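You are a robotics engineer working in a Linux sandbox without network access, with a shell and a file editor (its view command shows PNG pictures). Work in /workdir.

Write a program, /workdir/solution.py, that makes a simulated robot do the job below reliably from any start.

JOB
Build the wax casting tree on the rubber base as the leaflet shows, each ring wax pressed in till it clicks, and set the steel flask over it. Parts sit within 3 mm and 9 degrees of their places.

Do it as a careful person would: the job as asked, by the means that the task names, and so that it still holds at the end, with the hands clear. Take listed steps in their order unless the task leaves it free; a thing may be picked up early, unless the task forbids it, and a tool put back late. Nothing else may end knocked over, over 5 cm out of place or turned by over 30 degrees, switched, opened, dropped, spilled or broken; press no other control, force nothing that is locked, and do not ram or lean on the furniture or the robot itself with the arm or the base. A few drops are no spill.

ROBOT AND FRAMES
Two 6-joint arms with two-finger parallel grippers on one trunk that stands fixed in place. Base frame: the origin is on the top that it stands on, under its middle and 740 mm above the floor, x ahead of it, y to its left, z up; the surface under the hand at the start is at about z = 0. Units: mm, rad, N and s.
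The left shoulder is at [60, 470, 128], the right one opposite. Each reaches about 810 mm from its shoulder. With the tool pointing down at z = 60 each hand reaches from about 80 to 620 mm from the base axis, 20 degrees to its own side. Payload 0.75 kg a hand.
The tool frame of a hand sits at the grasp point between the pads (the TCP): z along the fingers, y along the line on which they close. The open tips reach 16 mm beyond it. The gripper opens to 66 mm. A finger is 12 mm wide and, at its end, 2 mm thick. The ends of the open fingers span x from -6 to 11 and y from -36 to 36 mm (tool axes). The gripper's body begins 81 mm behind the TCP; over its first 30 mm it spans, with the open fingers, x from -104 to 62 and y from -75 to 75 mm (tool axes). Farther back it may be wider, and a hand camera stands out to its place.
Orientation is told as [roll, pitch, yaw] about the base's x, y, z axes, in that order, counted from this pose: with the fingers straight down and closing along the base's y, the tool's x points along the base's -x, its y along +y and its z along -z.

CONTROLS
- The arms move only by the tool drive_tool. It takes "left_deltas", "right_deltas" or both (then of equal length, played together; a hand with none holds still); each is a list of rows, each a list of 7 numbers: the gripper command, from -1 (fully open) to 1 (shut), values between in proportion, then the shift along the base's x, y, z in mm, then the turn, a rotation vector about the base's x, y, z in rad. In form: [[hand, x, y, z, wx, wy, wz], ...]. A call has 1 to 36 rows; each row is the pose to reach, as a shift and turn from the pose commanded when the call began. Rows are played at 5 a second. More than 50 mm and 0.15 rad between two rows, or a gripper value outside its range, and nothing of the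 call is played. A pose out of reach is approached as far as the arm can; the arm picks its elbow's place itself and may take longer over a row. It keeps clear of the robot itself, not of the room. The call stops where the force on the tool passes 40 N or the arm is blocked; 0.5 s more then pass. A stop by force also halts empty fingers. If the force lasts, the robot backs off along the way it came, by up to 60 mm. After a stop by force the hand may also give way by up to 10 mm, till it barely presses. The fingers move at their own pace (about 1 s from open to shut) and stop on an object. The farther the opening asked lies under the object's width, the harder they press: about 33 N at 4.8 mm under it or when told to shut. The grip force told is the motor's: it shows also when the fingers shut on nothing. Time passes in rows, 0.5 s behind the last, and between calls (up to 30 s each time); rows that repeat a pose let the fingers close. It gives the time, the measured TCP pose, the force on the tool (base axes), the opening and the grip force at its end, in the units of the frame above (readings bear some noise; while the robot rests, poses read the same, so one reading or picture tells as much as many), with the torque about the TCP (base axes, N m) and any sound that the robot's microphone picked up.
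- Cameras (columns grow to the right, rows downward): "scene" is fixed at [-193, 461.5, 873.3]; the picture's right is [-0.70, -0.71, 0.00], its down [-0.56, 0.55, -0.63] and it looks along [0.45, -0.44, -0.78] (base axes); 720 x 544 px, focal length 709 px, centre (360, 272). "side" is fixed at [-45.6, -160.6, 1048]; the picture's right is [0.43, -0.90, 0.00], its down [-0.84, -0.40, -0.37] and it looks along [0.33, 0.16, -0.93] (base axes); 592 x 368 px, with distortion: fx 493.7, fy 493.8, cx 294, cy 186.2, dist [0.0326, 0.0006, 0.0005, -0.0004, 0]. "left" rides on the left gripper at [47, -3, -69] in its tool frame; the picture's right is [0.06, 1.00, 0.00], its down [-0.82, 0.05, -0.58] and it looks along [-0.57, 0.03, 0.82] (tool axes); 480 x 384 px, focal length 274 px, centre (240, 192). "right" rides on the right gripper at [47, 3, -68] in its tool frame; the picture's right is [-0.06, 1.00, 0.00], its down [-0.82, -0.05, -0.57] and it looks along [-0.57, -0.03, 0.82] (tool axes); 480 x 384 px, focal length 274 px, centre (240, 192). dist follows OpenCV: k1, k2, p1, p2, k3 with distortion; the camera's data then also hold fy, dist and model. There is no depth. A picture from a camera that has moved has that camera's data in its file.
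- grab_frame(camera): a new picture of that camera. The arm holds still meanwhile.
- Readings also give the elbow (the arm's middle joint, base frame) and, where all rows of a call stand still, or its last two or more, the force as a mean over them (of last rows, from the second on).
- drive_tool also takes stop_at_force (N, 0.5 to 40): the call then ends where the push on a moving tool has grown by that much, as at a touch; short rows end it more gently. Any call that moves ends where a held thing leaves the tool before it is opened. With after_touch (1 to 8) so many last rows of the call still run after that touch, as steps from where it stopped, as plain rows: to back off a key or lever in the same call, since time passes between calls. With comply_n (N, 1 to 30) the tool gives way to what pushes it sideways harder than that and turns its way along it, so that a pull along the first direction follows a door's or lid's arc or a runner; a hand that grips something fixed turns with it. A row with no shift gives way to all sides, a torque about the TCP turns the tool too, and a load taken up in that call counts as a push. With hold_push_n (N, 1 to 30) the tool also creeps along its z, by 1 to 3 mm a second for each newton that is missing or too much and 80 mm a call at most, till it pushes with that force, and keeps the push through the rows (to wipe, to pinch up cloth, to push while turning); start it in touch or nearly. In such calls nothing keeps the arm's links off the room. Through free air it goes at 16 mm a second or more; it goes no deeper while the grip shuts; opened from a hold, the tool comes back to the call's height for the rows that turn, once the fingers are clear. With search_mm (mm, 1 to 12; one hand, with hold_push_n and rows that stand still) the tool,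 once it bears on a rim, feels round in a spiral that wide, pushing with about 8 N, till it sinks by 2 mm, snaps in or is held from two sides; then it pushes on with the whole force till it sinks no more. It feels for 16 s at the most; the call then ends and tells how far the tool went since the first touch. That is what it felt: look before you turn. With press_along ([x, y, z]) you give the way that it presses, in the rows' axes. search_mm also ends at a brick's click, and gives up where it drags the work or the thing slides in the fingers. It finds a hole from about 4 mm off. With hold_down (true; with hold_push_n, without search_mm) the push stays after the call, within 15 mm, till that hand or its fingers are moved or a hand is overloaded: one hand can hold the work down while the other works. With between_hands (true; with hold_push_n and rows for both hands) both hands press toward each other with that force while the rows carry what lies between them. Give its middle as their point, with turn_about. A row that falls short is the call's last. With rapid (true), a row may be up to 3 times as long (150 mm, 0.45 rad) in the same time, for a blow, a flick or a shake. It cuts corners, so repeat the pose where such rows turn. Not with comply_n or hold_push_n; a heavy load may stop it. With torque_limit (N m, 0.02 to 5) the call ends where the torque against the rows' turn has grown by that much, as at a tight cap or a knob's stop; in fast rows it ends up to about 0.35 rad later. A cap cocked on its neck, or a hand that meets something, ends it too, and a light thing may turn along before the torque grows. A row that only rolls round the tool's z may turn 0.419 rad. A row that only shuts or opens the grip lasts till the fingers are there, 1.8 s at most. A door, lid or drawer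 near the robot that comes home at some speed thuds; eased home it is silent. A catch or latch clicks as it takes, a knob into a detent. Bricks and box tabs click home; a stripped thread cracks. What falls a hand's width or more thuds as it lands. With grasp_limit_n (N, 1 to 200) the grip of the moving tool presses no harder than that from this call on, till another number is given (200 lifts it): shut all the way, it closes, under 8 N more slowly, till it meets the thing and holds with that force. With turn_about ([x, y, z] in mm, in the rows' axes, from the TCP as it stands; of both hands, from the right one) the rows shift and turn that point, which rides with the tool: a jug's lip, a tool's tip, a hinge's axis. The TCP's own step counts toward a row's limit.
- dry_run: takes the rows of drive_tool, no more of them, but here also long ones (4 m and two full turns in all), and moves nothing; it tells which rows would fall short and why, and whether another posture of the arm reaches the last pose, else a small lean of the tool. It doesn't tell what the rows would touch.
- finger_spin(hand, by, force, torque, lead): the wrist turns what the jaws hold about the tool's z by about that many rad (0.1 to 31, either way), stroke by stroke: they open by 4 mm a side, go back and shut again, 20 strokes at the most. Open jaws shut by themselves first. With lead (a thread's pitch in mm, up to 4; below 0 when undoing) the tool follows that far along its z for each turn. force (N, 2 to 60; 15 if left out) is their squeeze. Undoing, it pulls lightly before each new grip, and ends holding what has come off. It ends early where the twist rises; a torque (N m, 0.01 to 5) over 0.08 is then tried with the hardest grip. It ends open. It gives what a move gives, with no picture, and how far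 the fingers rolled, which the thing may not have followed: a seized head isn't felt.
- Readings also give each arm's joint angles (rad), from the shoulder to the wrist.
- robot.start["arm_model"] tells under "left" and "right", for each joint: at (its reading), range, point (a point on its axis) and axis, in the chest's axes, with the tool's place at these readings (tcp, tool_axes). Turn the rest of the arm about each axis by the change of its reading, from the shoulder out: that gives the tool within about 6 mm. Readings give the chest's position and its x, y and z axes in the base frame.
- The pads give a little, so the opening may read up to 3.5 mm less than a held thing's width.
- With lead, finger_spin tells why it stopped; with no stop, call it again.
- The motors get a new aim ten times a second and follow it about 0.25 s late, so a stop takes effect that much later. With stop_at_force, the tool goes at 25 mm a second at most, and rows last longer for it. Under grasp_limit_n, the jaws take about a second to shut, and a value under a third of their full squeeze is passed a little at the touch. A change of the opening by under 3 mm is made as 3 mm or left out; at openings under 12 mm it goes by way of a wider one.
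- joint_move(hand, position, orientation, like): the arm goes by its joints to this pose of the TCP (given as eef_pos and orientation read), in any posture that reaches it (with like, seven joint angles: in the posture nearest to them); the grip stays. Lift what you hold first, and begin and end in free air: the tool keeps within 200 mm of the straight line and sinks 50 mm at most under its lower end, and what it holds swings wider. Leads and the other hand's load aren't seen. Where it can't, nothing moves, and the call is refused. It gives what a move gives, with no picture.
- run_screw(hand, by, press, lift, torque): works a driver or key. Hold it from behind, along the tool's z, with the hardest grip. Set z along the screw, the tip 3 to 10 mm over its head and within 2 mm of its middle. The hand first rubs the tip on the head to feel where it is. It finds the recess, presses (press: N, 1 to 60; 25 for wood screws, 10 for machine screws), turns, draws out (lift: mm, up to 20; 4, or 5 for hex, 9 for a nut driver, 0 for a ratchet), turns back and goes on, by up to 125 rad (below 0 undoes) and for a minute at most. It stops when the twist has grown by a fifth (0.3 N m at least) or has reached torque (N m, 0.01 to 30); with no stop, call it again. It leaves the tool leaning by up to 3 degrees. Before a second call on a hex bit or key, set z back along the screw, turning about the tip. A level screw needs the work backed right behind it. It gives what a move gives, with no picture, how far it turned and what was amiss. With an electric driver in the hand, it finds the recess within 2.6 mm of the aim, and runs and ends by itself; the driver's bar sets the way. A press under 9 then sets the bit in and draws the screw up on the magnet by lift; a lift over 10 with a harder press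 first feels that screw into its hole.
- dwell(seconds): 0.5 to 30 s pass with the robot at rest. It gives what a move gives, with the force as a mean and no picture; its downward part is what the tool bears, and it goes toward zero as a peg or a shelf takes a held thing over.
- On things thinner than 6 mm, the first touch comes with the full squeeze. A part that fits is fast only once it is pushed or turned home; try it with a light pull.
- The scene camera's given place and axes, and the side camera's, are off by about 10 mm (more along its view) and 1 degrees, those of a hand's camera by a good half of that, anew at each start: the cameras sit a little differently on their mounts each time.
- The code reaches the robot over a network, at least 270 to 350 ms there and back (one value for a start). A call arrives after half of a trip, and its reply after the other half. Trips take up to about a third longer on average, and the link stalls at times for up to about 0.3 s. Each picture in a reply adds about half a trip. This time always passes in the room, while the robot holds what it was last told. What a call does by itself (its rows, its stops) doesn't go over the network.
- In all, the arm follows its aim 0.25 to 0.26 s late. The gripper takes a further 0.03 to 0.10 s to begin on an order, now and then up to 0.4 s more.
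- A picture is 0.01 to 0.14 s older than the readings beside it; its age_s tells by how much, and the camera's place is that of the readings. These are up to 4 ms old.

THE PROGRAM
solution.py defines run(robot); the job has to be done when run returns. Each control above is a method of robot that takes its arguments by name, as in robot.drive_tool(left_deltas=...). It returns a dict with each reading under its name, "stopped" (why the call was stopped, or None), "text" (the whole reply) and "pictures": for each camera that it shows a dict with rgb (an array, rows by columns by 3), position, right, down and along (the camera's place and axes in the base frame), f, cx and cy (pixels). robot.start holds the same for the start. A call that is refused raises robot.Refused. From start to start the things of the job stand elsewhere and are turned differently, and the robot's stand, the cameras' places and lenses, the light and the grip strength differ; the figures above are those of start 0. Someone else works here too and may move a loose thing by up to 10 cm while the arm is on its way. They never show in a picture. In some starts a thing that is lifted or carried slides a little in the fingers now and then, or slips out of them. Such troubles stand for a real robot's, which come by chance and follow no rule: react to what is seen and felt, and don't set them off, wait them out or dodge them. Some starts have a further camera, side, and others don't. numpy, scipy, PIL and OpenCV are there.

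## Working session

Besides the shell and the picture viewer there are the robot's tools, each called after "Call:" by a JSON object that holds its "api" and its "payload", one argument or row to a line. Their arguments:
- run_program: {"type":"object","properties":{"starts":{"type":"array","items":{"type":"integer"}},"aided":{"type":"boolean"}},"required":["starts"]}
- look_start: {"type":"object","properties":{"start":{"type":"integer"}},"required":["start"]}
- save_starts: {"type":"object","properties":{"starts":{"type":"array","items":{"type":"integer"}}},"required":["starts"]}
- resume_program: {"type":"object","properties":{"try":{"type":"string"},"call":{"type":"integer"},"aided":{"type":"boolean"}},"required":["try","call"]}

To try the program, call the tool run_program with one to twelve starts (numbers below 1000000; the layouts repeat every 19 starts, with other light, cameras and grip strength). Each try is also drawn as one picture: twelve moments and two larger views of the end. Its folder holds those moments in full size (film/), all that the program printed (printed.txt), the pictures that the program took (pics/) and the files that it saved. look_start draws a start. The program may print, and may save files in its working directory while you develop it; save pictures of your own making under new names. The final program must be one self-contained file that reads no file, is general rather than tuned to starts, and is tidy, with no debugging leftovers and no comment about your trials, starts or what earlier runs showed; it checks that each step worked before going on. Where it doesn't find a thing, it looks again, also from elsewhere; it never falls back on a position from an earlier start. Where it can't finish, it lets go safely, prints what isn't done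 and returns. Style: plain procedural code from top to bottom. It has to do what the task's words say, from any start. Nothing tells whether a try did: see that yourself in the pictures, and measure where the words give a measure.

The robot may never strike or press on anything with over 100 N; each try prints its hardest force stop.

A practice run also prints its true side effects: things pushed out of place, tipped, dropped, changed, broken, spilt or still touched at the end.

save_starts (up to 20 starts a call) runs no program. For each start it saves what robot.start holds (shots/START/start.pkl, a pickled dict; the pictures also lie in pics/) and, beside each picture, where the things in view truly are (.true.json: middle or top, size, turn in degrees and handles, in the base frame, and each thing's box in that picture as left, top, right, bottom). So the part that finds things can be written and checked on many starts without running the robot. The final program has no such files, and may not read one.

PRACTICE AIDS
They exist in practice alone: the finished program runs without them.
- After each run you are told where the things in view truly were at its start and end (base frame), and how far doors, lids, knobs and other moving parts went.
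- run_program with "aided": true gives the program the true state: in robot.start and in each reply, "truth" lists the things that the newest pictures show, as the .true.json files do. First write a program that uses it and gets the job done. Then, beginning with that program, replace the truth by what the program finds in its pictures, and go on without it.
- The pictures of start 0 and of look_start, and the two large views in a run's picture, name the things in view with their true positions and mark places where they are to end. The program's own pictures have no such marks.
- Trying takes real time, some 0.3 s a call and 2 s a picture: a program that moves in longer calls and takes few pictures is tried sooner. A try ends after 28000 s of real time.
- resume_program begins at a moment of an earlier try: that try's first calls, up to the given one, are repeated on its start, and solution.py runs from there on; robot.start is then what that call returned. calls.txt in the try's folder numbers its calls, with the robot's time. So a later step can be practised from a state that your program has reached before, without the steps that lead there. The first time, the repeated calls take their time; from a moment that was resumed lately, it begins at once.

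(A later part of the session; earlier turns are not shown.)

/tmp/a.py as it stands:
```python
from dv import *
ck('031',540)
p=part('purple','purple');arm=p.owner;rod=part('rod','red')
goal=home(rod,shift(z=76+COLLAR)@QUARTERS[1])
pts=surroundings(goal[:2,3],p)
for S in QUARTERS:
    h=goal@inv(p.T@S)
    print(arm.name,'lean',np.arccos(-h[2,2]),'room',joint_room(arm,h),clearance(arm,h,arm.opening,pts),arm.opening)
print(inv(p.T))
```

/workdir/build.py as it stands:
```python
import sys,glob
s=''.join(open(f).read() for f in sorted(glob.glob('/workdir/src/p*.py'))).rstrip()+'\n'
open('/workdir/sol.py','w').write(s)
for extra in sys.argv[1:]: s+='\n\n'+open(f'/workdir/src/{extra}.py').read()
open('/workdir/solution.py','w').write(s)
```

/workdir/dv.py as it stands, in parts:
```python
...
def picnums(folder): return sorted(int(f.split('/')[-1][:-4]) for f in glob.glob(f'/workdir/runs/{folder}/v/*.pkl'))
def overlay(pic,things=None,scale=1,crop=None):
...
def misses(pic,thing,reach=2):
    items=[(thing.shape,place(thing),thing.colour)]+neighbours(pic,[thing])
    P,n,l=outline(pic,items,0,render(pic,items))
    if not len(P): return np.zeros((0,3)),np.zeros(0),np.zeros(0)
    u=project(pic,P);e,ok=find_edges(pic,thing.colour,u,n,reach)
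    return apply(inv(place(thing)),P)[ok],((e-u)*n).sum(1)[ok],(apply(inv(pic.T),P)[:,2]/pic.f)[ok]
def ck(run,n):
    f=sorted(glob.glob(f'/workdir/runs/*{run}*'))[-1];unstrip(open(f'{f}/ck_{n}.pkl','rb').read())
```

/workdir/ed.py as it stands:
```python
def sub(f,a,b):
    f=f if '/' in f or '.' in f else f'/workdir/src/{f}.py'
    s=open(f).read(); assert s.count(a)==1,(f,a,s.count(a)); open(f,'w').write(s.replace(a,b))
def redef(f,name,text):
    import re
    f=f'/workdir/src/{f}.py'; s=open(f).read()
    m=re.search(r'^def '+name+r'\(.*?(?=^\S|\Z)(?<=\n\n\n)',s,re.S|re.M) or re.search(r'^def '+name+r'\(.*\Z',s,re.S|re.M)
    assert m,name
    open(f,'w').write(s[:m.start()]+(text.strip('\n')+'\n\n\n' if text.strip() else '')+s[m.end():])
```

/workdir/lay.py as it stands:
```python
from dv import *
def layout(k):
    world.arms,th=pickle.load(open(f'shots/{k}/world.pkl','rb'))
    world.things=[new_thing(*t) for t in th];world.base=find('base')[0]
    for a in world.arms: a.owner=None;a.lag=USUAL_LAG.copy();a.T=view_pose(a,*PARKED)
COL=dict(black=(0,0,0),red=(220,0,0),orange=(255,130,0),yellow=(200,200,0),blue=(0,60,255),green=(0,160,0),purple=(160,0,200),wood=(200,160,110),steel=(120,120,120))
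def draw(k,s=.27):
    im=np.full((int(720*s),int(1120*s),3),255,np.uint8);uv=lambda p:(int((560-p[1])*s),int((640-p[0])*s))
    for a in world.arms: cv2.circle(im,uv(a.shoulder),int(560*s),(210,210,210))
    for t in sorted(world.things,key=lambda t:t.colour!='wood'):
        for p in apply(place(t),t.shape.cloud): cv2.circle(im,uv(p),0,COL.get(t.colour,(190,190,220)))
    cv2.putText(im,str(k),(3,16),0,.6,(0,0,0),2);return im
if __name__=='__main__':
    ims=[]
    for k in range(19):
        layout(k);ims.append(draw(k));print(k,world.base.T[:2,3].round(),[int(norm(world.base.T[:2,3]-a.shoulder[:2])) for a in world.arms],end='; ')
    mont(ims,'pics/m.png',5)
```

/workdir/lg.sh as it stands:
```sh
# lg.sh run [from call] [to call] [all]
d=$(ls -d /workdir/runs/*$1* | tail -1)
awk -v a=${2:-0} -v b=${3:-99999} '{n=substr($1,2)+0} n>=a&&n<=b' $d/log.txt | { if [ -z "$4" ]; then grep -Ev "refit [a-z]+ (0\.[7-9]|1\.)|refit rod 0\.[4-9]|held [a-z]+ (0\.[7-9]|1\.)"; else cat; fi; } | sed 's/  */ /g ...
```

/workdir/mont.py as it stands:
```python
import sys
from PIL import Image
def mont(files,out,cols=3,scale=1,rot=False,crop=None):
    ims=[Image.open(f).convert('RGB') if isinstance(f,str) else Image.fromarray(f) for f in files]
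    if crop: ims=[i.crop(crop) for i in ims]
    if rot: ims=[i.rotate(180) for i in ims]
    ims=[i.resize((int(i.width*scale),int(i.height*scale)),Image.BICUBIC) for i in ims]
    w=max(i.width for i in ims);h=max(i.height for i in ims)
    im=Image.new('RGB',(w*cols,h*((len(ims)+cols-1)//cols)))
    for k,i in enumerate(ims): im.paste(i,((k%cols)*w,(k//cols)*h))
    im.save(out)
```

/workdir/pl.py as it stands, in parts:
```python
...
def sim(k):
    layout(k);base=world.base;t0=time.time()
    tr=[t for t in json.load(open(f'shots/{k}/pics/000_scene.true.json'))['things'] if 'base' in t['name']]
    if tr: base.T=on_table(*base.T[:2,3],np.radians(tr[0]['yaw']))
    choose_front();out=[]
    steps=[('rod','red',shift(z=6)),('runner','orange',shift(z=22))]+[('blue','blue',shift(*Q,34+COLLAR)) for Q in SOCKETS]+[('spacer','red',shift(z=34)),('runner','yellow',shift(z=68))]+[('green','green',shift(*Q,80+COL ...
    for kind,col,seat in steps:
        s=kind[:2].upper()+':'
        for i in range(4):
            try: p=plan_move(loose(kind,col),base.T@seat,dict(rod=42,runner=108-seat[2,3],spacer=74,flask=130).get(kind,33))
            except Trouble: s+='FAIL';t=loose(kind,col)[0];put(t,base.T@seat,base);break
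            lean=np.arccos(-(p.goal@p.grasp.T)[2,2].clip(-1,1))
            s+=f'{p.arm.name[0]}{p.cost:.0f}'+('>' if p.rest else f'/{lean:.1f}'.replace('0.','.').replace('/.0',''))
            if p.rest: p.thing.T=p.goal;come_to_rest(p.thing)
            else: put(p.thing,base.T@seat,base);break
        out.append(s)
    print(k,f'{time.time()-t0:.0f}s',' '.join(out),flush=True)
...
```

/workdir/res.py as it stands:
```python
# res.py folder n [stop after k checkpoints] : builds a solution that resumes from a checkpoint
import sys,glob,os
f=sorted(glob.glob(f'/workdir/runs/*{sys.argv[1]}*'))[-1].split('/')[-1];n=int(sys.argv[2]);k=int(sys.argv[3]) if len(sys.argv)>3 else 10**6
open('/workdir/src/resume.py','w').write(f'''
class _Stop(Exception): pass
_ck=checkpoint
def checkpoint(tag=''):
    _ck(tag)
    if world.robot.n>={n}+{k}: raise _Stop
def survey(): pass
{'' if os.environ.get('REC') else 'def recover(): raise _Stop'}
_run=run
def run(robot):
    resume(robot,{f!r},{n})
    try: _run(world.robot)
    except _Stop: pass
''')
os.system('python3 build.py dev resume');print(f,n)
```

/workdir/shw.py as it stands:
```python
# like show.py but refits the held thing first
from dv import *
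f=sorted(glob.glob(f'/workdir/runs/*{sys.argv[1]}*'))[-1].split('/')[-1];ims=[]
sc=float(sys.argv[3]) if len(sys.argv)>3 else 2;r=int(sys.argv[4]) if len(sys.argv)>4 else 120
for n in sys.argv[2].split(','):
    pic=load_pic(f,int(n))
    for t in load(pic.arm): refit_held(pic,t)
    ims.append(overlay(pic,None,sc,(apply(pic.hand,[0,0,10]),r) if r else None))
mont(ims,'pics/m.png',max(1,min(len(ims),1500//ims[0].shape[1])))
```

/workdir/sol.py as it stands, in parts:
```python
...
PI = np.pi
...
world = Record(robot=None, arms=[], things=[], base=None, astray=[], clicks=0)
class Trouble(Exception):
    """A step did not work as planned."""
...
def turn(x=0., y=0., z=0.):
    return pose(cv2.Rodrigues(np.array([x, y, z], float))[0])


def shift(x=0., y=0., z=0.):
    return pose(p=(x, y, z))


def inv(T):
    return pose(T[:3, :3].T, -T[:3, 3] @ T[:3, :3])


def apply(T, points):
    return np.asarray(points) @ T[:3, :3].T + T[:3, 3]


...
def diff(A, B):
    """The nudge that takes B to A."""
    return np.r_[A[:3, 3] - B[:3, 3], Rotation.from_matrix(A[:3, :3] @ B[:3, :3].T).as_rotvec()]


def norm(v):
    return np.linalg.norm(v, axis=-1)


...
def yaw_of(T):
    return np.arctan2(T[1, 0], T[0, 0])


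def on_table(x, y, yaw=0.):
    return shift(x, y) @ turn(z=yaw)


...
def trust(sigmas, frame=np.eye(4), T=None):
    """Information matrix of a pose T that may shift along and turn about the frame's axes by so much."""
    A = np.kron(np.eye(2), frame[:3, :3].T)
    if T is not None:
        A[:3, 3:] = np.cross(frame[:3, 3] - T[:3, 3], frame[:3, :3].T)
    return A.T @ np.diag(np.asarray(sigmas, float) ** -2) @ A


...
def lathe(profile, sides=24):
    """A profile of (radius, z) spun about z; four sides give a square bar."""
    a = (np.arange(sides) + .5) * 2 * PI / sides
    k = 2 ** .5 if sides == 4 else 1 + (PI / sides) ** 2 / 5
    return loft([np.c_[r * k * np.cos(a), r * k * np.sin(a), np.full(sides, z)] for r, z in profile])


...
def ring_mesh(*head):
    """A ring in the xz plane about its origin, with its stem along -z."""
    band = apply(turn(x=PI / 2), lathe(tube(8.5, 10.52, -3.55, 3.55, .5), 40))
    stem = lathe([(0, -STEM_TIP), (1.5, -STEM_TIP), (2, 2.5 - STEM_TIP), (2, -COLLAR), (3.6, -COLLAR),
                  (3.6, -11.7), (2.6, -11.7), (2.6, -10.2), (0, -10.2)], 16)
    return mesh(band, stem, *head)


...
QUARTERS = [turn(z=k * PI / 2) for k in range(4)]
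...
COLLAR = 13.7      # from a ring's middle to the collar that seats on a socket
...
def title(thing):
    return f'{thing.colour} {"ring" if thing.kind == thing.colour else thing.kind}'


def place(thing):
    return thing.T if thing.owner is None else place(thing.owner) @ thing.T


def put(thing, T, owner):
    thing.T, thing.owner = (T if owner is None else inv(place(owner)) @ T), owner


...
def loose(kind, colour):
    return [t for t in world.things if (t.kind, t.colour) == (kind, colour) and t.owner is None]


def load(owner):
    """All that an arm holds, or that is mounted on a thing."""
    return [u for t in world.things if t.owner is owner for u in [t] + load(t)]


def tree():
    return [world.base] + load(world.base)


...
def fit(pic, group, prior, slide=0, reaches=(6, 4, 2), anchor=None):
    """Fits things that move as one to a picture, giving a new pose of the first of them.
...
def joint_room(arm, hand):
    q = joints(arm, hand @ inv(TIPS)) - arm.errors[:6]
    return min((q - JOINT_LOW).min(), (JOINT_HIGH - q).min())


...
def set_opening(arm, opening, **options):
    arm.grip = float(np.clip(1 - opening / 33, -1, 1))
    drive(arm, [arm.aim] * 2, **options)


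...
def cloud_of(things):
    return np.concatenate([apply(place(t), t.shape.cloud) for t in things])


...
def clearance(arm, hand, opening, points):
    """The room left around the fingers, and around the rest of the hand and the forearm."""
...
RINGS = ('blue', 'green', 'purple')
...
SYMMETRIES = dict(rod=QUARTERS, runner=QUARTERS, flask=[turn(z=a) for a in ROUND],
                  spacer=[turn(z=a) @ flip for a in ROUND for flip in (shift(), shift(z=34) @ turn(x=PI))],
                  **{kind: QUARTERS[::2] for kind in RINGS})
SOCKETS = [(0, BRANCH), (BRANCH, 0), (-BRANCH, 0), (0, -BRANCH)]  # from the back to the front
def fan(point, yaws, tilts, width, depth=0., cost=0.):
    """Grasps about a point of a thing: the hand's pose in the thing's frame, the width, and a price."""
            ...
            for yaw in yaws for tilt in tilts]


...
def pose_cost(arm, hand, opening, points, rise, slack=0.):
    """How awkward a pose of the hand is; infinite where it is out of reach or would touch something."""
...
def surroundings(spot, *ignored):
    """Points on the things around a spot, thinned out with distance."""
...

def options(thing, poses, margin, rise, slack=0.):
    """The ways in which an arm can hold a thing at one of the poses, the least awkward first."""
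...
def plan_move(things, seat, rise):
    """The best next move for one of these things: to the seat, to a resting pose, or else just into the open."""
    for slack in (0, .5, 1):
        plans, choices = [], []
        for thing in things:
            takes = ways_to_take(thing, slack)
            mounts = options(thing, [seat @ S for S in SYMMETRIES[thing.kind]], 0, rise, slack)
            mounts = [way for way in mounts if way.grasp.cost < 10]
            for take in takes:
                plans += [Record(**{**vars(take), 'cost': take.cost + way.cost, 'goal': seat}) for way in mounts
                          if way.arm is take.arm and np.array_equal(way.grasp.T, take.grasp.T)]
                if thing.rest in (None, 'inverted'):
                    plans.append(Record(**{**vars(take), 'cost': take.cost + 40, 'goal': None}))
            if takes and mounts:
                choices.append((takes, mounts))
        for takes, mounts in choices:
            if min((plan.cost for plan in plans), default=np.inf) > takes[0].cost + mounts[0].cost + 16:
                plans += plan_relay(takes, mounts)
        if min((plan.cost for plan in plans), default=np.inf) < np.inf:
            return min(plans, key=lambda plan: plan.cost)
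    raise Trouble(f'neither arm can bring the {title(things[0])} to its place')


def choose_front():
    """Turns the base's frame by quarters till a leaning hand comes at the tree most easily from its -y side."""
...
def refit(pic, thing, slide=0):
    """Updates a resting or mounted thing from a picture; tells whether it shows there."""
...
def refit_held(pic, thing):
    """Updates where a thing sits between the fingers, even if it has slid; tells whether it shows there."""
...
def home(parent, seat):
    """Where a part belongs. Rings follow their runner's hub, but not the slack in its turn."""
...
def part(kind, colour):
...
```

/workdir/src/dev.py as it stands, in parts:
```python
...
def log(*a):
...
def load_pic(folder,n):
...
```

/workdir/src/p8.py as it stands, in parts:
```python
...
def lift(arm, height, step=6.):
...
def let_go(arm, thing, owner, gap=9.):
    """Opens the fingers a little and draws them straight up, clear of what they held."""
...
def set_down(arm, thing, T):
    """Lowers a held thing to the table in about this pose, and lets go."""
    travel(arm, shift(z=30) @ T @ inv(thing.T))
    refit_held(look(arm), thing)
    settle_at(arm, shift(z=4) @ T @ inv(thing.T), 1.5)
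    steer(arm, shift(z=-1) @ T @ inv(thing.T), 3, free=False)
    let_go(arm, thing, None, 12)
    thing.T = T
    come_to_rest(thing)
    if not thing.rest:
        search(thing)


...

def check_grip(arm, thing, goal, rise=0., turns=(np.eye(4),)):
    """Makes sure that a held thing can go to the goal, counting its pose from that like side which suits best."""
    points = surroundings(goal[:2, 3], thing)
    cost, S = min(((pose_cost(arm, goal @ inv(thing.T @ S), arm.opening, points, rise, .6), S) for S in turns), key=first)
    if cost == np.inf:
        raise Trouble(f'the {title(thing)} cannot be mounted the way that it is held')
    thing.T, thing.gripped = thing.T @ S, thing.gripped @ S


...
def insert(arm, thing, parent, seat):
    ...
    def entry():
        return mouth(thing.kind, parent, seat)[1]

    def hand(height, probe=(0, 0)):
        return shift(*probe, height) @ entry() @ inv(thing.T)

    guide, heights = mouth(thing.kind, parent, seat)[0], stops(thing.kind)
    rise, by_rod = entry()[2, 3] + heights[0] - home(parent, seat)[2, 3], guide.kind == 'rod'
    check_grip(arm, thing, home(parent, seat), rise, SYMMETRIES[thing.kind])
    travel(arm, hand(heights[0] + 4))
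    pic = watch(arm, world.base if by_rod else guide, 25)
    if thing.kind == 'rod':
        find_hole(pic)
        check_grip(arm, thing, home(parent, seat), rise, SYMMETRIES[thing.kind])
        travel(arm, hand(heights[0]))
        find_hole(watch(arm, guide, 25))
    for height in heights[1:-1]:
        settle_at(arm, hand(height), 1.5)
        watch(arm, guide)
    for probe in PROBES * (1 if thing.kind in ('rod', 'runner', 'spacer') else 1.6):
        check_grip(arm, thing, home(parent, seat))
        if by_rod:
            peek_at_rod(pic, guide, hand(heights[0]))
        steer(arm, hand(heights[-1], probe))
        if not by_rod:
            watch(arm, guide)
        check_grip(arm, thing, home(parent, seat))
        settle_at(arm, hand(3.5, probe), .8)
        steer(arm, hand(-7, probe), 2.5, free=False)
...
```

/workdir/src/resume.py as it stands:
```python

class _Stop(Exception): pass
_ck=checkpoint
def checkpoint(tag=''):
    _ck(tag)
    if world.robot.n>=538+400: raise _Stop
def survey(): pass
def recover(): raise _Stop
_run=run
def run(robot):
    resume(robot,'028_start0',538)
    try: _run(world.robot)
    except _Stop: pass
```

```bash
cd /workdir && echo $PYTHONPATH; cat > py <<'E'
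#!/bin/bash
cd /workdir; PYTHONPATH=/workdir:$PYTHONPATH exec python3 "$@"
E
chmod +x py; ./py /tmp/a.py; python3 shw.py 031 540 3 100; cat show.py
```

```text
left lean 0.934992125919334 room 0.7734605703825437 (np.float64(3.8936668646526265), np.float64(-3.0063518599285786)) 21.6
left lean 0.9346569106694738 room 0.303711180007045 (np.float64(-0.3460741170119621), np.float64(54.0)) 21.6
left lean 0.9342177119105635 room 0.08145961161639503 (np.float64(2.6611980384007925), np.float64(54.0)) 21.6
left lean 0.9345530359117948 room -0.4095426533406812 (np.float64(0.7199666221438914), np.float64(45.131090855788)) 21.6
[[-0.08  0.99 -0.11  0.19]
 [ 0.59  0.13  0.8  -2.07]
 [ 0.8  -0.   -0.59 -2.76]
 [ 0.    0.    0.    1.  ]]
slid? 0.63 0.82 2.0
SLID
held purple 0.82 244 [0. 0. 0. 0. 0. 0.]
# show.py folder n[,n..] [scale] [crop radius] [cols] ; crop centred on the held thing / fingertips ; add 'r' to n for raw
from dv import *
f=sys.argv[1];f=[d.split('/')[-1] for d in sorted(glob.glob(f'/workdir/runs/*{f}*'))][-1]
sc=float(sys.argv[3]) if len(sys.argv)>3 else 1;r=int(sys.argv[4]) if len(sys.argv)>4 else 0;ims=[]
for n in sys.argv[2].split(','):
    pic=load_pic(f,int(n.rstrip('r')))
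    ims.append(overlay(pic,[] if 'r' in n else None,sc,(apply(pic.hand,[0,0,15]),r) if r else None))
mont(ims,'/workdir/pics/m.png',int(sys.argv[5]) if len(sys.argv)>5 else max(1,min(len(ims),1500//ims[0].shape[1])))
```

```bash
cd /workdir && python3 shw.py 031 540,540r 2.5 130; cat > /tmp/a.py <<'E'
from dv import *
for r,n in (('031',538),('031',540)):
  ck(r,n)
  p=part('purple','purple');arm=p.owner;rod=part('rod','red')
  goal=home(rod,shift(z=76+COLLAR)@QUARTERS[1])
  pts=surroundings(goal[:2,3],p)
  for S in QUARTERS:
    h=goal@inv(p.T@S)
    print(arm.name,'lean',np.arccos(-h[2,2]),'room',joint_room(arm,h),joint_room(arm,shift(z=33)@h),clearance(arm,h,arm.opening,pts),h[:3,2])
  print(inv(p.T));print(arm.T, world.base.T, part('flask','steel').T[:3,3])
E
./py /tmp/a.py
```

```text
slid? 0.63 0.82 2.0
SLID
held purple 0.82 244 [0. 0. 0. 0. 0. 0.]
left lean 0.930795514767092 room -0.03911662971767926 -0.13057208319114189 (np.float64(3.5433440839316237), np.float64(54.0)) [-0.78  0.18 -0.6 ]
left lean 0.9308739202258655 room -0.36168593100329627 -0.40325607855577017 (np.float64(1.2877854568952507), np.float64(50.496043235797785)) [ 0.18  0.78 -0.6 ]
left lean 0.9317366997939541 room 0.82432221193439 0.8687795789188986 (np.float64(3.5108139784512886), np.float64(7.123594570546405)) [ 0.78 -0.18 -0.6 ]
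left lean 0.9316583446370087 room 0.41942099360368945 0.44615711685322157 (np.float64(1.813575990386692), np.float64(54.0)) [-0.18 -0.78 -0.6 ]
[[ 0.02 -1.    0.02  0.01]
 [-0.6  -0.03 -0.8  -0.19]
 [ 0.8   0.01 -0.6  -3.81]
 [ 0.    0.    0.    1.  ]]
[[ -0.02   1.     0.01 377.04]
 [  0.89   0.02  -0.46 -60.68]
 [ -0.46  -0.    -0.89  30.03]
 [  0.     0.     0.     1.  ]] [[ -0.97  -0.24  -0.   225.33]
 [  0.24  -0.97   0.    22.74]
 [ -0.     0.     1.    -0.42]
 [  0.     0.     0.     1.  ]] [ 375. -360.    0.]
left lean 0.934992125919334 room 0.7734605703825437 0.8272273202075013 (np.float64(3.8936668646526265), np.float64(-3.0063518599285786)) [ 0.8  -0.09 -0.59]
left lean 0.9346569106694738 room 0.303711180007045 0.3223762588557767 (np.float64(-0.3460741170119621), np.float64(54.0)) [-0.09 -0.8  -0.59]
left lean 0.9342177119105635 room 0.08145961161639503 0.01103986229877263 (np.float64(2.6611980384007925), np.float64(54.0)) [-0.8   0.09 -0.59]
left lean 0.9345530359117948 room -0.4095426533406812 -0.4529159048620479 (np.float64(0.7199666221438914), np.float64(45.131090855788)) [ 0.09  0.8  -0.59]
[[-0.08  0.99 -0.11  0.19]
 [ 0.59  0.13  0.8  -2.07]
 [ 0.8  -0.   -0.59 -2.76]
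 [ 0.    0.    0.    1.  ]]
[[  0.59  -0.22   0.78 225.14]
 [ -0.11  -0.98  -0.19  27.46]
 [  0.8    0.02  -0.6  136.04]
 [  0.     0.     0.     1.  ]] [[ -0.97  -0.24  -0.   225.36]
 [  0.24  -0.97   0.    22.23]
 [ -0.    -0.     1.     0.26]
 [  0.     0.     0.     1.  ]] [ 375. -360.    0.]Traceback (most recent call last):
  File "/workdir/shw.py", line 6, in <module>
    pic=load_pic(f,int(n))
                   ~~~^^^
ValueError: invalid literal for int() with base 10: '540r'
```

View /workdir/pics/m.png

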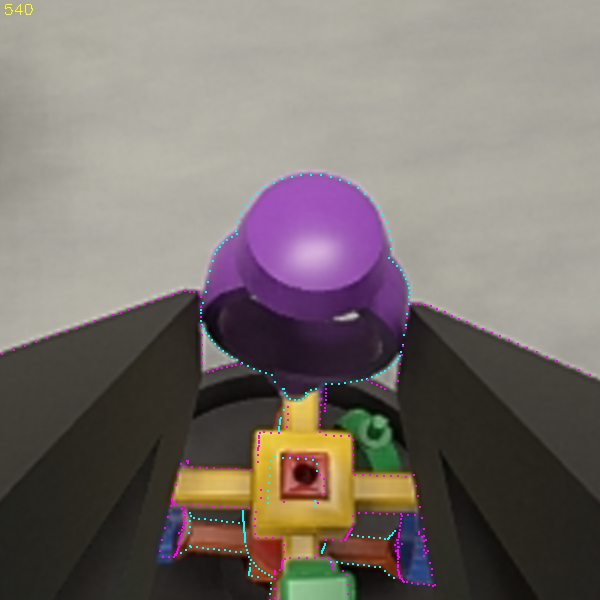

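```bash
cd /workdir && cat > /tmp/a.py <<'E'
from lay import *
import json
for k in range(19):
    layout(k);base=world.base
    tr=[t for t in json.load(open(f'shots/{k}/pics/000_scene.true.json'))['things'] if 'base' in t['name']]
    if tr: base.T=on_table(*base.T[:2,3],np.radians(tr[0]['yaw']))
    choose_front()
    steps=[('rod','red',shift(z=6)),('runner','orange',shift(z=22))]+[('blue','blue',shift(*Q,34+COLLAR)) for Q in SOCKETS]+[('spacer','red',shift(z=34)),('runner','yellow',shift(z=68))]+[('green','green',shift(*Q,80+COLLAR)) for Q in SOCKETS]
    for kind,col,seat in steps: put(loose(kind,col)[0],base.T@seat,base)
    p=part('purple','purple');pts=surroundings(base.T[:2,3],p)
    print(k,base.T[:2,3].round(),end=' ')
    for g in fan(shift(z=-3.7),[PI/2],[.785],21.3,0)+fan(shift(z=-3),[PI/2],[.95],21.3,.6):
      for arm in world.arms:
        c=[(pose_cost(arm,base.T@shift(z=82+COLLAR)@turn(z=np.radians(a))@g.T,21.3,pts,33),a) for a in range(0,360,10)]
        print(arm.name[0],' '.join(f'{a}:{v:.0f}' for v,a in sorted(c)[:3] if v<99),f'n{sum(v<99 for v,a in c)}',end=' | ')
    print()
E
./py /tmp/a.py
```

```text
0 [225.  23.] l 270:8 0:10 260:12 n4 | r 180:10 100:17 n2 | l 270:9 0:11 260:12 n4 | r 180:10 100:21 n2 | 
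1 [294.  15.] l 90:8 180:9 80:12 n4 | r 270:9 180:9 280:13 n4 | l 90:9 180:10 80:12 n4 | r 270:10 180:10 280:13 n3 | 
2 [139. 231.] l 270:9 0:9 90:9 n7 | r 260:16 n1 | l 180:10 270:10 90:11 n7 | r 270:15 280:18 n2 | 
3 [143. -81.] l  n0 | r 90:8 180:10 100:12 n4 | l  n0 | r 90:9 180:10 100:12 n4 | 
4 [303.   4.] l 180:9 90:13 80:13 n4 | r 180:9 270:10 280:13 n4 | l 180:10 80:14 90:19 n3 | r 180:10 280:14 n2 | 
5 [333.   7.] l 270:8 0:11 280:12 n4 | r 180:10 80:14 90:14 n3 | l 270:9 0:12 280:12 n4 | r 180:10 80:14 n2 | 
6 [294.  -4.] l 90:9 180:9 80:13 n4 | r 180:9 260:14 n2 | l 90:10 180:10 80:13 n3 | r 180:10 260:15 n2 | 
7 [289.  34.] l 90:9 180:9 80:13 n5 | r 270:9 180:9 260:14 n4 | l 90:9 180:10 80:13 n4 | r 270:9 180:10 280:15 n4 | 
8 [138. -40.] l 180:10 n1 | r  n0 | l 180:11 n1 | r  n0 | 
9 [209.  15.] l 270:9 260:12 180:14 n4 | r 180:10 100:16 n2 | l 270:9 260:13 280:14 n3 | r 180:10 100:17 n2 | 
10 [260.  66.] l 90:8 180:9 80:12 n5 | r 180:11 280:14 270:18 n3 | l 90:9 180:10 80:12 n4 | r 180:13 280:16 n2 | 
11 [311.   4.] l 90:8 180:9 80:12 n4 | r 180:9 280:14 270:16 n3 | l 90:8 180:10 100:13 n4 | r 180:10 280:14 n2 | 
12 [320. -33.] l 90:8 180:9 80:12 n4 | r 180:9 280:14 270:16 n3 | l 90:8 180:10 80:13 n4 | r 180:10 280:14 n2 | 
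13 [246.  29.] l 270:8 90:9 280:12 n6 | r 90:8 180:9 80:13 n4 | l 270:9 90:10 280:12 n6 | r 90:9 180:10 100:13 n4 | 
14 [ 349. -171.] l 180:15 n1 | r 180:9 0:9 280:13 n4 | l 180:11 n1 | r 180:10 0:11 270:13 n4 | 
15 [326. -75.] l 90:9 180:10 80:13 n4 | r 270:8 180:9 280:12 n4 | l 90:10 180:11 80:13 n3 | r 270:9 180:10 280:12 n4 | 
16 [ 386. -157.] l 100:14 n1 | r 180:9 270:11 260:14 n4 | l 90:9 100:13 n2 | r 180:10 260:15 n2 | 
17 [  66. -142.] l 0:9 n1 | r 270:8 180:9 0:9 n5 | l 0:11 n1 | r 270:9 180:10 0:11 n5 | 
18 [  27. -132.] l  n0 | r 90:8 180:9 80:12 n4 | l  n0 | r 90:9 180:10 80:12 n4 | 
```

```bash
cd /workdir && ./lg.sh 028 530 | head -40; ./lg.sh 029 530 | head -30;  ./lg.sh 030 530 | head
```

```text
#536 gripped purple 21.6 7.7 [0.25 -0.35 -0.35 0.17 0.22 -0.07]
#538 CHECKPOINT picked real 411s sim 971s
#547 PECK purple [5.56 -3.64 -3.46 9.3 0.01 1.08] [1.3 -0.3 7.7]
#550 slid? 0.85 0.88 10.0
#550 SLID
#550 refit rod 0.34 [1.75 -3.14]
#555 slid? 0.58 0.82 3.5
#555 SLID
#555 PECK purple [-3.29 -0.12 -3.37 2.29 13.48 2.8 ] [-0.9 -0.2 4.1]
#563 refit rod 0.24 [-1.66 4.15]
#563 SETBACK the red rod does not show where it was
#563 CHECKPOINT setback real 488s sim 1014s
#538 CHECKPOINT survey real 0s sim 0s
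#540 slid? 0.70 0.85 2.3
#540 SLID
#548 slid? 0.23 0.84 0.8
#548 SLID
#548 PECK purple [-0.94 -0.52 -3.6 23.32 -6.15 0.82] [1.3 -1.9 5.8]
#549 SETBACK the purple ring cannot be mounted the way that it is held
#549 CHECKPOINT setback real 29s sim 992s
#538 CHECKPOINT survey real 0s sim 0s
#540 slid? 0.64 0.83 1.9
#540 SLID
#548 slid? 0.24 0.25 0.5
#548 held purple 0.24 221 [0.53 0.22 -0.31 -0.2 0.02 0.49]
#548 SETBACK the purple ring does not show in the fingers
#548 CHECKPOINT setback real 57s sim 1010s
```

```bash
cd /workdir && cut -c1-170 runs/030*/replies.txt; python3 show.py 030 542,542r,548,548r 2 110 4
```

```text
#539 t980.8 drive {'left_deltas': 35} [208.8, 28.9, 145.3] F[-0.5, -1.7, 3.6] o21.6 g6.4 
#541 t983.2 drive {'left_deltas': 4} [204.0, 26.8, 135.2] F[1.0, 9.8, -0.1] o21.6 g6.3 
#543 t985.9 drive {'left_deltas': 6} [206.6, 25.1, 114.6] F[0.6, 1.6, 3.3] o21.8 g7.4 
#544 t994.2 drive {'left_deltas': 36} [228.5, 78.7, 72.3] F[1.9, -2.9, -5.2] o21.8 g6.6 
#545 t1002.2 drive {'left_deltas': 36} [226.6, 38.1, 112.3] F[-6.7, 6.1, 1.1] o21.3 g4.9 
#546 t1008.1 drive {'left_deltas': 25} [239.8, 20.6, 111.9] F[-13.3, 15.3, -0.2] o21.3 g5.7 
#547 t1010.3 drive {'left_deltas': 7} [239.0, 20.9, 98.6] F[-5.2, 5.8, 1.8] o21.3 g5.5 
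```

View /workdir/pics/m.png

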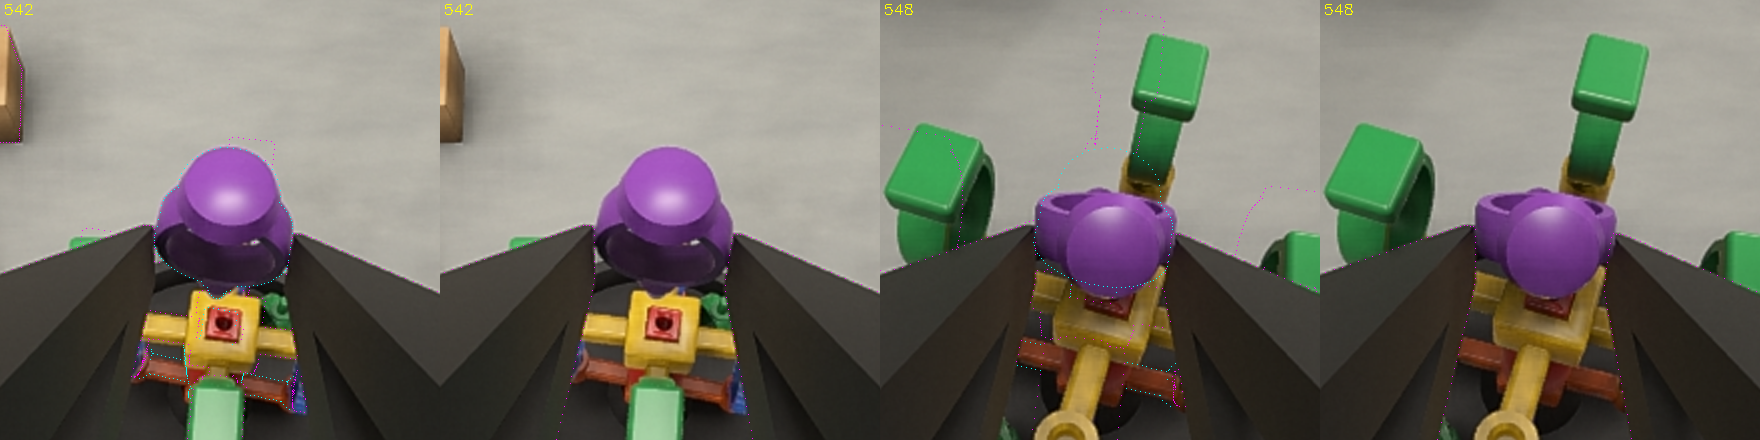

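```bash
cd /workdir && cat ed.py && cat > /tmp/e.py <<'E'
from ed import *
redef('p8','check_grip','''def fit_seat(arm, thing, parent, seat, rise=0.):
    """The seat for a held part; for a ring, turned as far as the hand needs room, as it can be set square later.

    Before the approach, which begins higher by rise, the part's pose comes to count from the like side that suits best.
    """
    points = surroundings(world.base.T[:2, 3], thing)
    swivels = [0] if thing.kind not in RINGS else np.linspace(-PI / 2, PI / 2, 81) if rise else np.linspace(-.2, .2, 11)
    cost, S, swivel = min(((pose_cost(arm, home(parent, seat) @ turn(z=a) @ inv(thing.T @ S), arm.opening, points, rise)
                            + 25 * min(abs(a), .25), S, a)
                           for S in SYMMETRIES[thing.kind][:None if rise else 1] for a in swivels), key=first)
    if cost == np.inf:
        raise Trouble(f'the {title(thing)} cannot be mounted the way that it is held')
    thing.T, thing.gripped = thing.T @ S, thing.gripped @ S
    log('SEAT', f'{cost:.0f} {swivel:.2f}')
    return seat @ turn(z=swivel)
''')
sub('p8','''    cost, S, swivel = min(((pose_cost(arm, home(parent, seat) @ turn(z=a) @ inv(thing.T @ S), arm.opening, points, rise)
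                            + 25 * min(abs(a), .25), S, a)
                           for S in SYMMETRIES[thing.kind][:None if rise else 1] for a in swivels), key=first)
    if cost == np.inf:
        raise Trouble(f'the {title(thing)} cannot be mounted the way that it is held')
    thing.T, thing.gripped = thing.T @ S, thing.gripped @ S
    log('SEAT', f'{cost:.0f} {swivel:.2f}')
    return seat @ turn(z=swivel)
''','''    for slack in (0, .7):
        cost, S, swivel = min(((25 * min(abs(a), .25) + pose_cost(
            arm, home(parent, seat) @ turn(z=a) @ inv(thing.T @ S), arm.opening, points, rise, slack), S, a)
            for S in SYMMETRIES[thing.kind][:None if rise else 1] for a in swivels), key=first)
        if cost < np.inf:
            thing.T, thing.gripped = thing.T @ S, thing.gripped @ S
            if slack or swivel: log('SEAT', f'{slack} {cost:.0f} {swivel:.2f}')
            return seat @ turn(z=swivel)
    raise Trouble(f'the {title(thing)} cannot be mounted the way that it is held')
''')
s=open('src/p8.py').read()
s=s.replace("check_grip(arm, thing, home(parent, seat), rise, SYMMETRIES[thing.kind])","seat = fit_seat(arm, thing, parent, seat, rise)").replace("check_grip(arm, thing, home(parent, seat))","seat = fit_seat(arm, thing, parent, seat)")
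open('src/p8.py','w').write(s)
redef('p8','let_go','''def let_go(arm, thing, owner):
    """Opens the fingers as far as there is room and draws them straight up, clear of what they held."""
    points = surroundings(arm.T[:2, 3], thing)
    gap = max((10, 7.5, 5), key=lambda g: min(g / 2, clearance(arm, arm.T, arm.opening + g, points)[0] + 1.5))
    set_opening(arm, arm.opening + gap)
    put(thing, place(thing), owner)
    lift(arm, cloud_of(tree() if owner else [thing])[:, 2].max() + 18 - arm.T[2, 3], 4)
''')
sub('p8','let_go(arm, thing, None, 12)','let_go(arm, thing, None)')
sub('p6',"mounts = options(thing, [seat @ S for S in SYMMETRIES[thing.kind]], 0, rise, slack)",
"turns = QUARTERS if slack and thing.kind in RINGS else SYMMETRIES[thing.kind]\n            mounts = options(thing, [seat @ S for S in turns], 0, rise, slack)")
E
./py /tmp/e.py && python3 res.py 028 538
```

```text
def sub(f,a,b):
    f=f if '/' in f or '.' in f else f'/workdir/src/{f}.py'
    s=open(f).read(); assert s.count(a)==1,(f,a,s.count(a)); open(f,'w').write(s.replace(a,b))
def redef(f,name,text):
    import re
    f=f'/workdir/src/{f}.py'; s=open(f).read()
    m=re.search(r'^def '+name+r'\(.*?(?=^\S|\Z)(?<=\n\n\n)',s,re.S|re.M) or re.search(r'^def '+name+r'\(.*\Z',s,re.S|re.M)
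    assert m,name
    open(f,'w').write(s[:m.start()]+(text.strip('\n')+'\n\n\n' if text.strip() else '')+s[m.end():])
028_start0 538
```

Call:
{"api": "resume_program", "payload": {
  "try": "028_start0",
  "call": 538,
  "aided": true
}}

```text
start 0: the program ran to its end; ended at 994 s after 10 calls; force stops 0; side effects: tree dome is still touched; picture: runs/032_start0/film.png
truly, at the start (base frame, mm): rubber sprue base middle [222.0, 23.0, 11.0], turned -16.0 degrees; red sprue rod middle [360.0, 120.0, 42.0], turned -90.0 degrees; orange wax runner middle [100.0, 189.0, 6.0], turned 65.0 degrees; red wax spacer middle [405.0, -145.0, 17.0], turned 177.0 degrees; yellow wax runner middle [442.0, 409.0, 6.0], turned -158.0 degrees; steel casting flask middle [372.0, -364.0, 60.0], turned -162.0 degrees; blue ring wax middle [270.0, 310.0, 25.0], turned 0.0 degrees; blue ring wax middle [270.0, 270.0, 25.0], turned 0.0 degrees; blue ring wax middle [270.0, 230.0, 25.0], turned 0.0 degrees; blue ring wax middle [270.0, 190.0, 25.0], turned 0.0 degrees; green ring wax middle [247.0, -87.0, 4.0], turned 140.0 degrees; green ring wax middle [416.0, -50.0, 4.0], turned -109.0 degrees; green ring wax middle [116.0, -90.0, 4.0], turned 36.0 degrees; green ring wax middle [407.0, 3.0, 4.0], turned -64.0 degrees; purple ring wax middle [311.0, -221.0, 5.0], turned -68.0 degrees; casting leaflet middle [586.0, 73.0, 133.0], turned -84.0 degrees
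truly, at the end (base frame, mm): rubber sprue base middle [222.0, 22.0, 11.0], turned -15.0 degrees; red sprue rod middle [222.0, 21.0, 44.0], turned 75.0 degrees; orange wax runner middle [222.0, 21.0, 28.0], turned -15.0 degrees; red wax spacer middle [221.0, 21.0, 51.0], turned -159.0 degrees; yellow wax runner middle [221.0, 21.0, 74.0], turned 165.0 degrees; steel casting flask middle [372.0, -364.0, 60.0], turned -162.0 degrees; blue ring wax middle [229.0, 48.0, 43.0], turned -16.0 degrees; blue ring wax middle [248.0, 14.0, 43.0], turned -13.0 degrees; blue ring wax middle [195.0, 28.0, 43.0], turned 164.0 degrees; blue ring wax middle [215.0, -5.0, 43.0], turned -15.0 degrees; green ring wax middle [228.0, 47.0, 89.0], turned -7.0 degrees; green ring wax middle [213.0, -6.0, 89.0], turned -16.0 degrees; green ring wax middle [244.0, -3.0, 22.0], turned 23.0 degrees; green ring wax middle [194.0, 28.0, 89.0], turned -13.0 degrees; purple ring wax middle [222.0, 25.0, 107.0], turned 83.0 degrees; casting leaflet middle [586.0, 73.0, 133.0], turned -84.0 degrees
Setback: the purple ring cannot be mounted the way that it is held.
```

```bash
cd /workdir && ./lg.sh 032 0 999 all; cut -c1-120 runs/032*/replies.txt; python3 shw.py 032 $(ls runs/032*/v | sed 's/.pkl//' | sort -n | paste -sd,) 3 75
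```

```text
#538 CHECKPOINT survey real 0s sim 0s
#538 SEAT 0 12 -0.04
#540 slid? 0.61 0.81 1.3
#540 SLID
#540 held purple 0.81 244 [0. 0. 0. 0. 0. 0.]
#540 refit base 0.99 145 [-0.35 -0.46 0.75 0.02 -0. 0. ] [0.33 -0.01 -0.02 0. ]
#540 SEAT 0 13 -0.12
#542 held purple 0.81 244 [0. 0.04 -0.21 -0.17 -0.28 -0.1 ]
#542 refit base 1.00 119 [-0.02 0.13 -0.01 0.01 0.02 0. ] [-0.01 -0. -0. 0. ]
#542 refit rod 0.78 [0.13 -0.4 ]
#547 slid? 0.23 0.86 1.2
#547 SLID
#547 held purple 0.86 465 [0. 0. 0. 0. 0. 0.]
#547 PECK purple [2.22 0.59 -5.92 -6.8 32.56 11.81] [-0.4 2.6 3. ]
#548 SETBACK the purple ring cannot be mounted the way that it is held
#548 CHECKPOINT setback real 31s sim 994s
#539 t980.6 drive {'left_deltas': 30} [207.8, 27.0, 145.6] F[-0.4, -1.8, 3.6] o21.6 g6.4 
#541 t983.1 drive {'left_deltas': 4} [204.8, 29.1, 134.9] F[-0.5, -1.8, 4.4] o21.6 g6.3 
#543 t985.8 drive {'left_deltas': 6} [206.0, 26.9, 115.8] F[-0.6, 1.2, 2.5] o21.8 g6.8 
#544 t987.4 drive {'left_deltas': 3} [206.7, 26.1, 113.9] F[0.2, 4.2, 2.2] o21.8 g6.6 
#545 t988.8 drive {'left_deltas': 3} [206.3, 26.5, 112.5] F[1.7, 4.7, 2.4] o21.8 g6.5 
#546 t991.5 drive {'left_deltas': 7} [207.0, 27.5, 99.2] F[-0.4, 2.6, 3.0] o19.7 g5.1 
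#548 t993.8 drive {'left_deltas': 4} [207.2, 30.1, 110.4] F[0.5, -2.5, -6.6] o19.9 g6.4 
slid? 0.61 0.81 1.3
SLID
held purple 0.81 244 [0. 0. 0. 0. 0. 0.]
held purple 0.81 244 [ 0.    0.04 -0.21 -0.17 -0.28 -0.1 ]
slid? 0.23 0.86 1.2
SLID
held purple 0.86 465 [0. 0. 0. 0. 0. 0.]
```

View /workdir/pics/m.png

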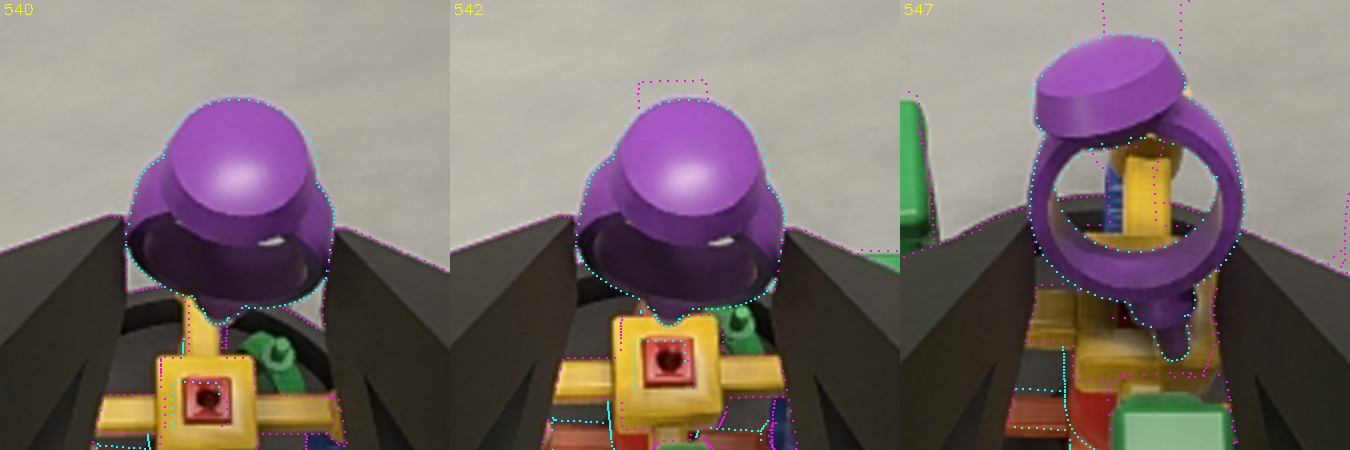

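```bash
cd /workdir && cat > /tmp/a.py <<'E'
from dv import *
ims=[]
log=lambda *a:0
for f,n in (('028_start0',532),('028_start0',538),('032_start0',540),('032_start0',547),('029_start0',548),('028_start0',555)):
    n=max(k for k in picnums(f) if k<=n)
    pic=load_pic(f,n);p=part('purple','purple')
    if p.owner: refit_held(pic,p)
    else: refit(pic,p)
    tr=[t for t in pic.truth if 'purple' in t['name']]
    print(n,apply(place(p),p.shape.middle),np.degrees(yaw_of(place(p))),np.degrees(np.arccos(place(p)[2,2])),[{k:v for k,v in t.items() if k in('centre','yaw','tilt','size')} for t in tr])
    pic.rgb=((pic.rgb/255.)**.6*255).astype(np.uint8)
    ims.append(overlay(pic,None,4,(apply(place(p),[0,0,-1]),58)))
mont(ims,'pics/m.png',3)
E
./py /tmp/a.py
```

```text
refit purple 0.71 328 [ 0.58 -0.55 -0.12 -0.03 -0.06  0.06] [-0.12  0.13 -0.09  0.06]
531 [377.6  -60.85   3.1 ] -179.1199717208068 81.80005406769565 [{'centre': [375.0, -62.0, 5.0], 'size': [22.0, 14.0, 36.0], 'yaw': 180.0, 'tilt': 82}]
held purple 0.75 243 [ 0.26  0.03  0.28 -0.91  0.85  1.2 ]
538 [377.04 -59.86  30.36] -179.47821142674172 80.7137921092979 [{'centre': [374.0, -61.0, 33.0], 'size': [22.0, 14.0, 36.0], 'yaw': 180.0, 'tilt': 82}]
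slid? 0.61 0.81 1.3
SLID
held purple 0.81 244 [0. 0. 0. 0. 0. 0.]
540 [226.1   23.7  136.56] -112.32703124769148 0.5051792574364347 [{'centre': [222.0, 23.0, 137.0], 'size': [22.0, 14.0, 36.0], 'yaw': 68.0, 'tilt': 1}]
slid? 0.23 0.86 1.2
SLID
held purple 0.86 465 [0. 0. 0. 0. 0. 0.]
547 [225.59  23.03  94.63] -96.84833279899499 33.19754654723551 [{'centre': [222.0, 23.0, 95.0], 'size': [22.0, 14.0, 36.0], 'yaw': 82.0, 'tilt': 34}]
slid? 0.23 0.84 0.8
SLID
held purple 0.84 425 [0. 0. 0. 0. 0. 0.]
548 [224.71  24.03  95.92] 166.7540278049851 24.117367966020936 [{'centre': [222.0, 23.0, 98.0], 'size': [22.0, 14.0, 36.0], 'yaw': -13.0, 'tilt': 23}]
slid? 0.58 0.82 3.5
SLID
held purple 0.82 390 [0. 0. 0. 0. 0. 0.]
555 [221.83  27.92  96.04] 168.75505550105106 13.668801899353442 [{'centre': [220.0, 27.0, 97.0], 'size': [22.0, 14.0, 36.0], 'yaw': -12.0, 'tilt': 14}]
```

View /workdir/pics/m.png

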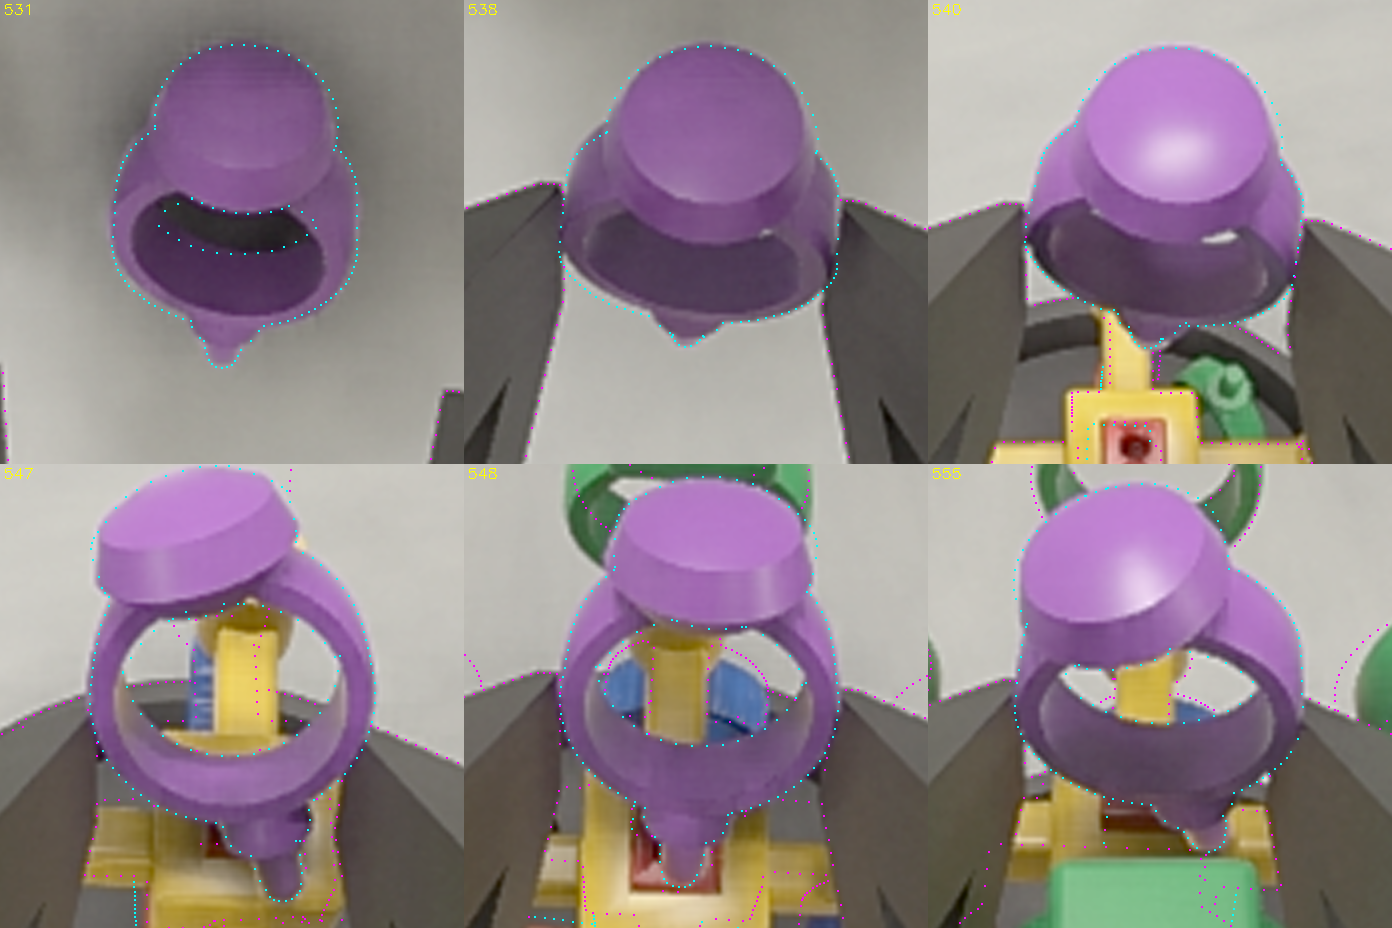

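```bash
cd /workdir && cat > /tmp/a.py <<'E'
from dv import *
import dv
dv.log=lambda *a:0
data=[]
for f,n in (('028_start0',531),('028_start0',538),('032_start0',540),('032_start0',547),('029_start0',548),('028_start0',555)):
    pic=load_pic(f,n);p=part('purple','purple')
    if p.owner: refit_held(pic,p)
    else: refit(pic,p)
    data.append((pic,p,list(world.things),place(p)))
def cost(x,show=False):
    sh=ring_mesh(lathe([(0,x[1]),(x[0],x[1]),(x[2],x[3]),(0,x[3])]));c=[]
    for pic,p,th,T0 in data:
        world.things=th;p.shape=sh
        r=fit(pic,[p],trust([5,5,5,.2,.2,.2]),0,(3,2));put(p,r.T,p.owner)
        P,m,s=misses(pic,p,3);c.append(np.minimum(abs(m-np.median(m)),1.5).mean())
        if show: print(f'{r.score:.2f}',diff(r.T,T0)*DEG,np.median(m))
    return np.mean(c)
x=np.array([7,9.5,6,14.3]);c=cost(x)
for st in (.4,.2,.1):
    for _ in range(3):
        for i in range(4):
            for s in (st,-st):
                y=x.copy();y[i]+=s;d=cost(y)
                if d<c: x,c=y,d;break
    print(x,c)
cost(x,True)
E
./py /tmp/a.py
cat > /tmp/b.py <<'E'
from dv import *
import dv
dv.log=lambda *a:0
ims=[]
for f,n in [('032_start0',540),('032_start0',542)]+[('028_start0',k) for k in picnums('028_start0')[::4]]:
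    pic=load_pic(f,n);rod=part('rod','red');refit(pic,world.base)
    if not refit(pic,rod): continue
    top=apply(place(rod),[0,0,76]);w=pic.T[:3,3]-top
    if norm(w)>140: continue
    print(n,norm(w).round(),np.degrees(np.arccos(w[2]/norm(w))).round(),end='; ')
    pic.rgb=((pic.rgb/255.)**.7*255).astype(np.uint8)
    ims.append(overlay(pic,[],7,(top,17)))
mont(ims[:12],'pics/m.png',6)
E
./py /tmp/b.py
```

```text
[ 7.4 10.3  6.  13.9] 0.36245573146895466
[ 7.2 10.5  6.  13.9] 0.35274325761733555
[ 7.3 10.6  6.  14. ] 0.34575626632822937
0.98 [-0.07 -0.25 -0.56  0.26 -8.05 -0.92] 0.09371766812723265
0.92 [ 0.05 -1.12 -1.23 -1.82 -4.98 -0.9 ] -0.005138579750856999
0.88 [ 0.19 -0.05 -0.16 -0.2   1.53 -0.35] -0.01509892659634446
0.89 [ 0.17  0.02 -0.05 -0.22  1.39 -1.03] -0.08027053620538949
0.88 [ 0.11  0.32  0.51 -0.75  1.8   0.47] 0.026152799811147855
0.90 [-0.05 -0.25 -0.28  0.66  0.4  -0.09] -0.01678688031451957
542 131.0 20.0; 452 112.0 37.0; 471 136.0 17.0; 481 109.0 29.0; 494 118.0 20.0; 558 112.0 32.0; 
```

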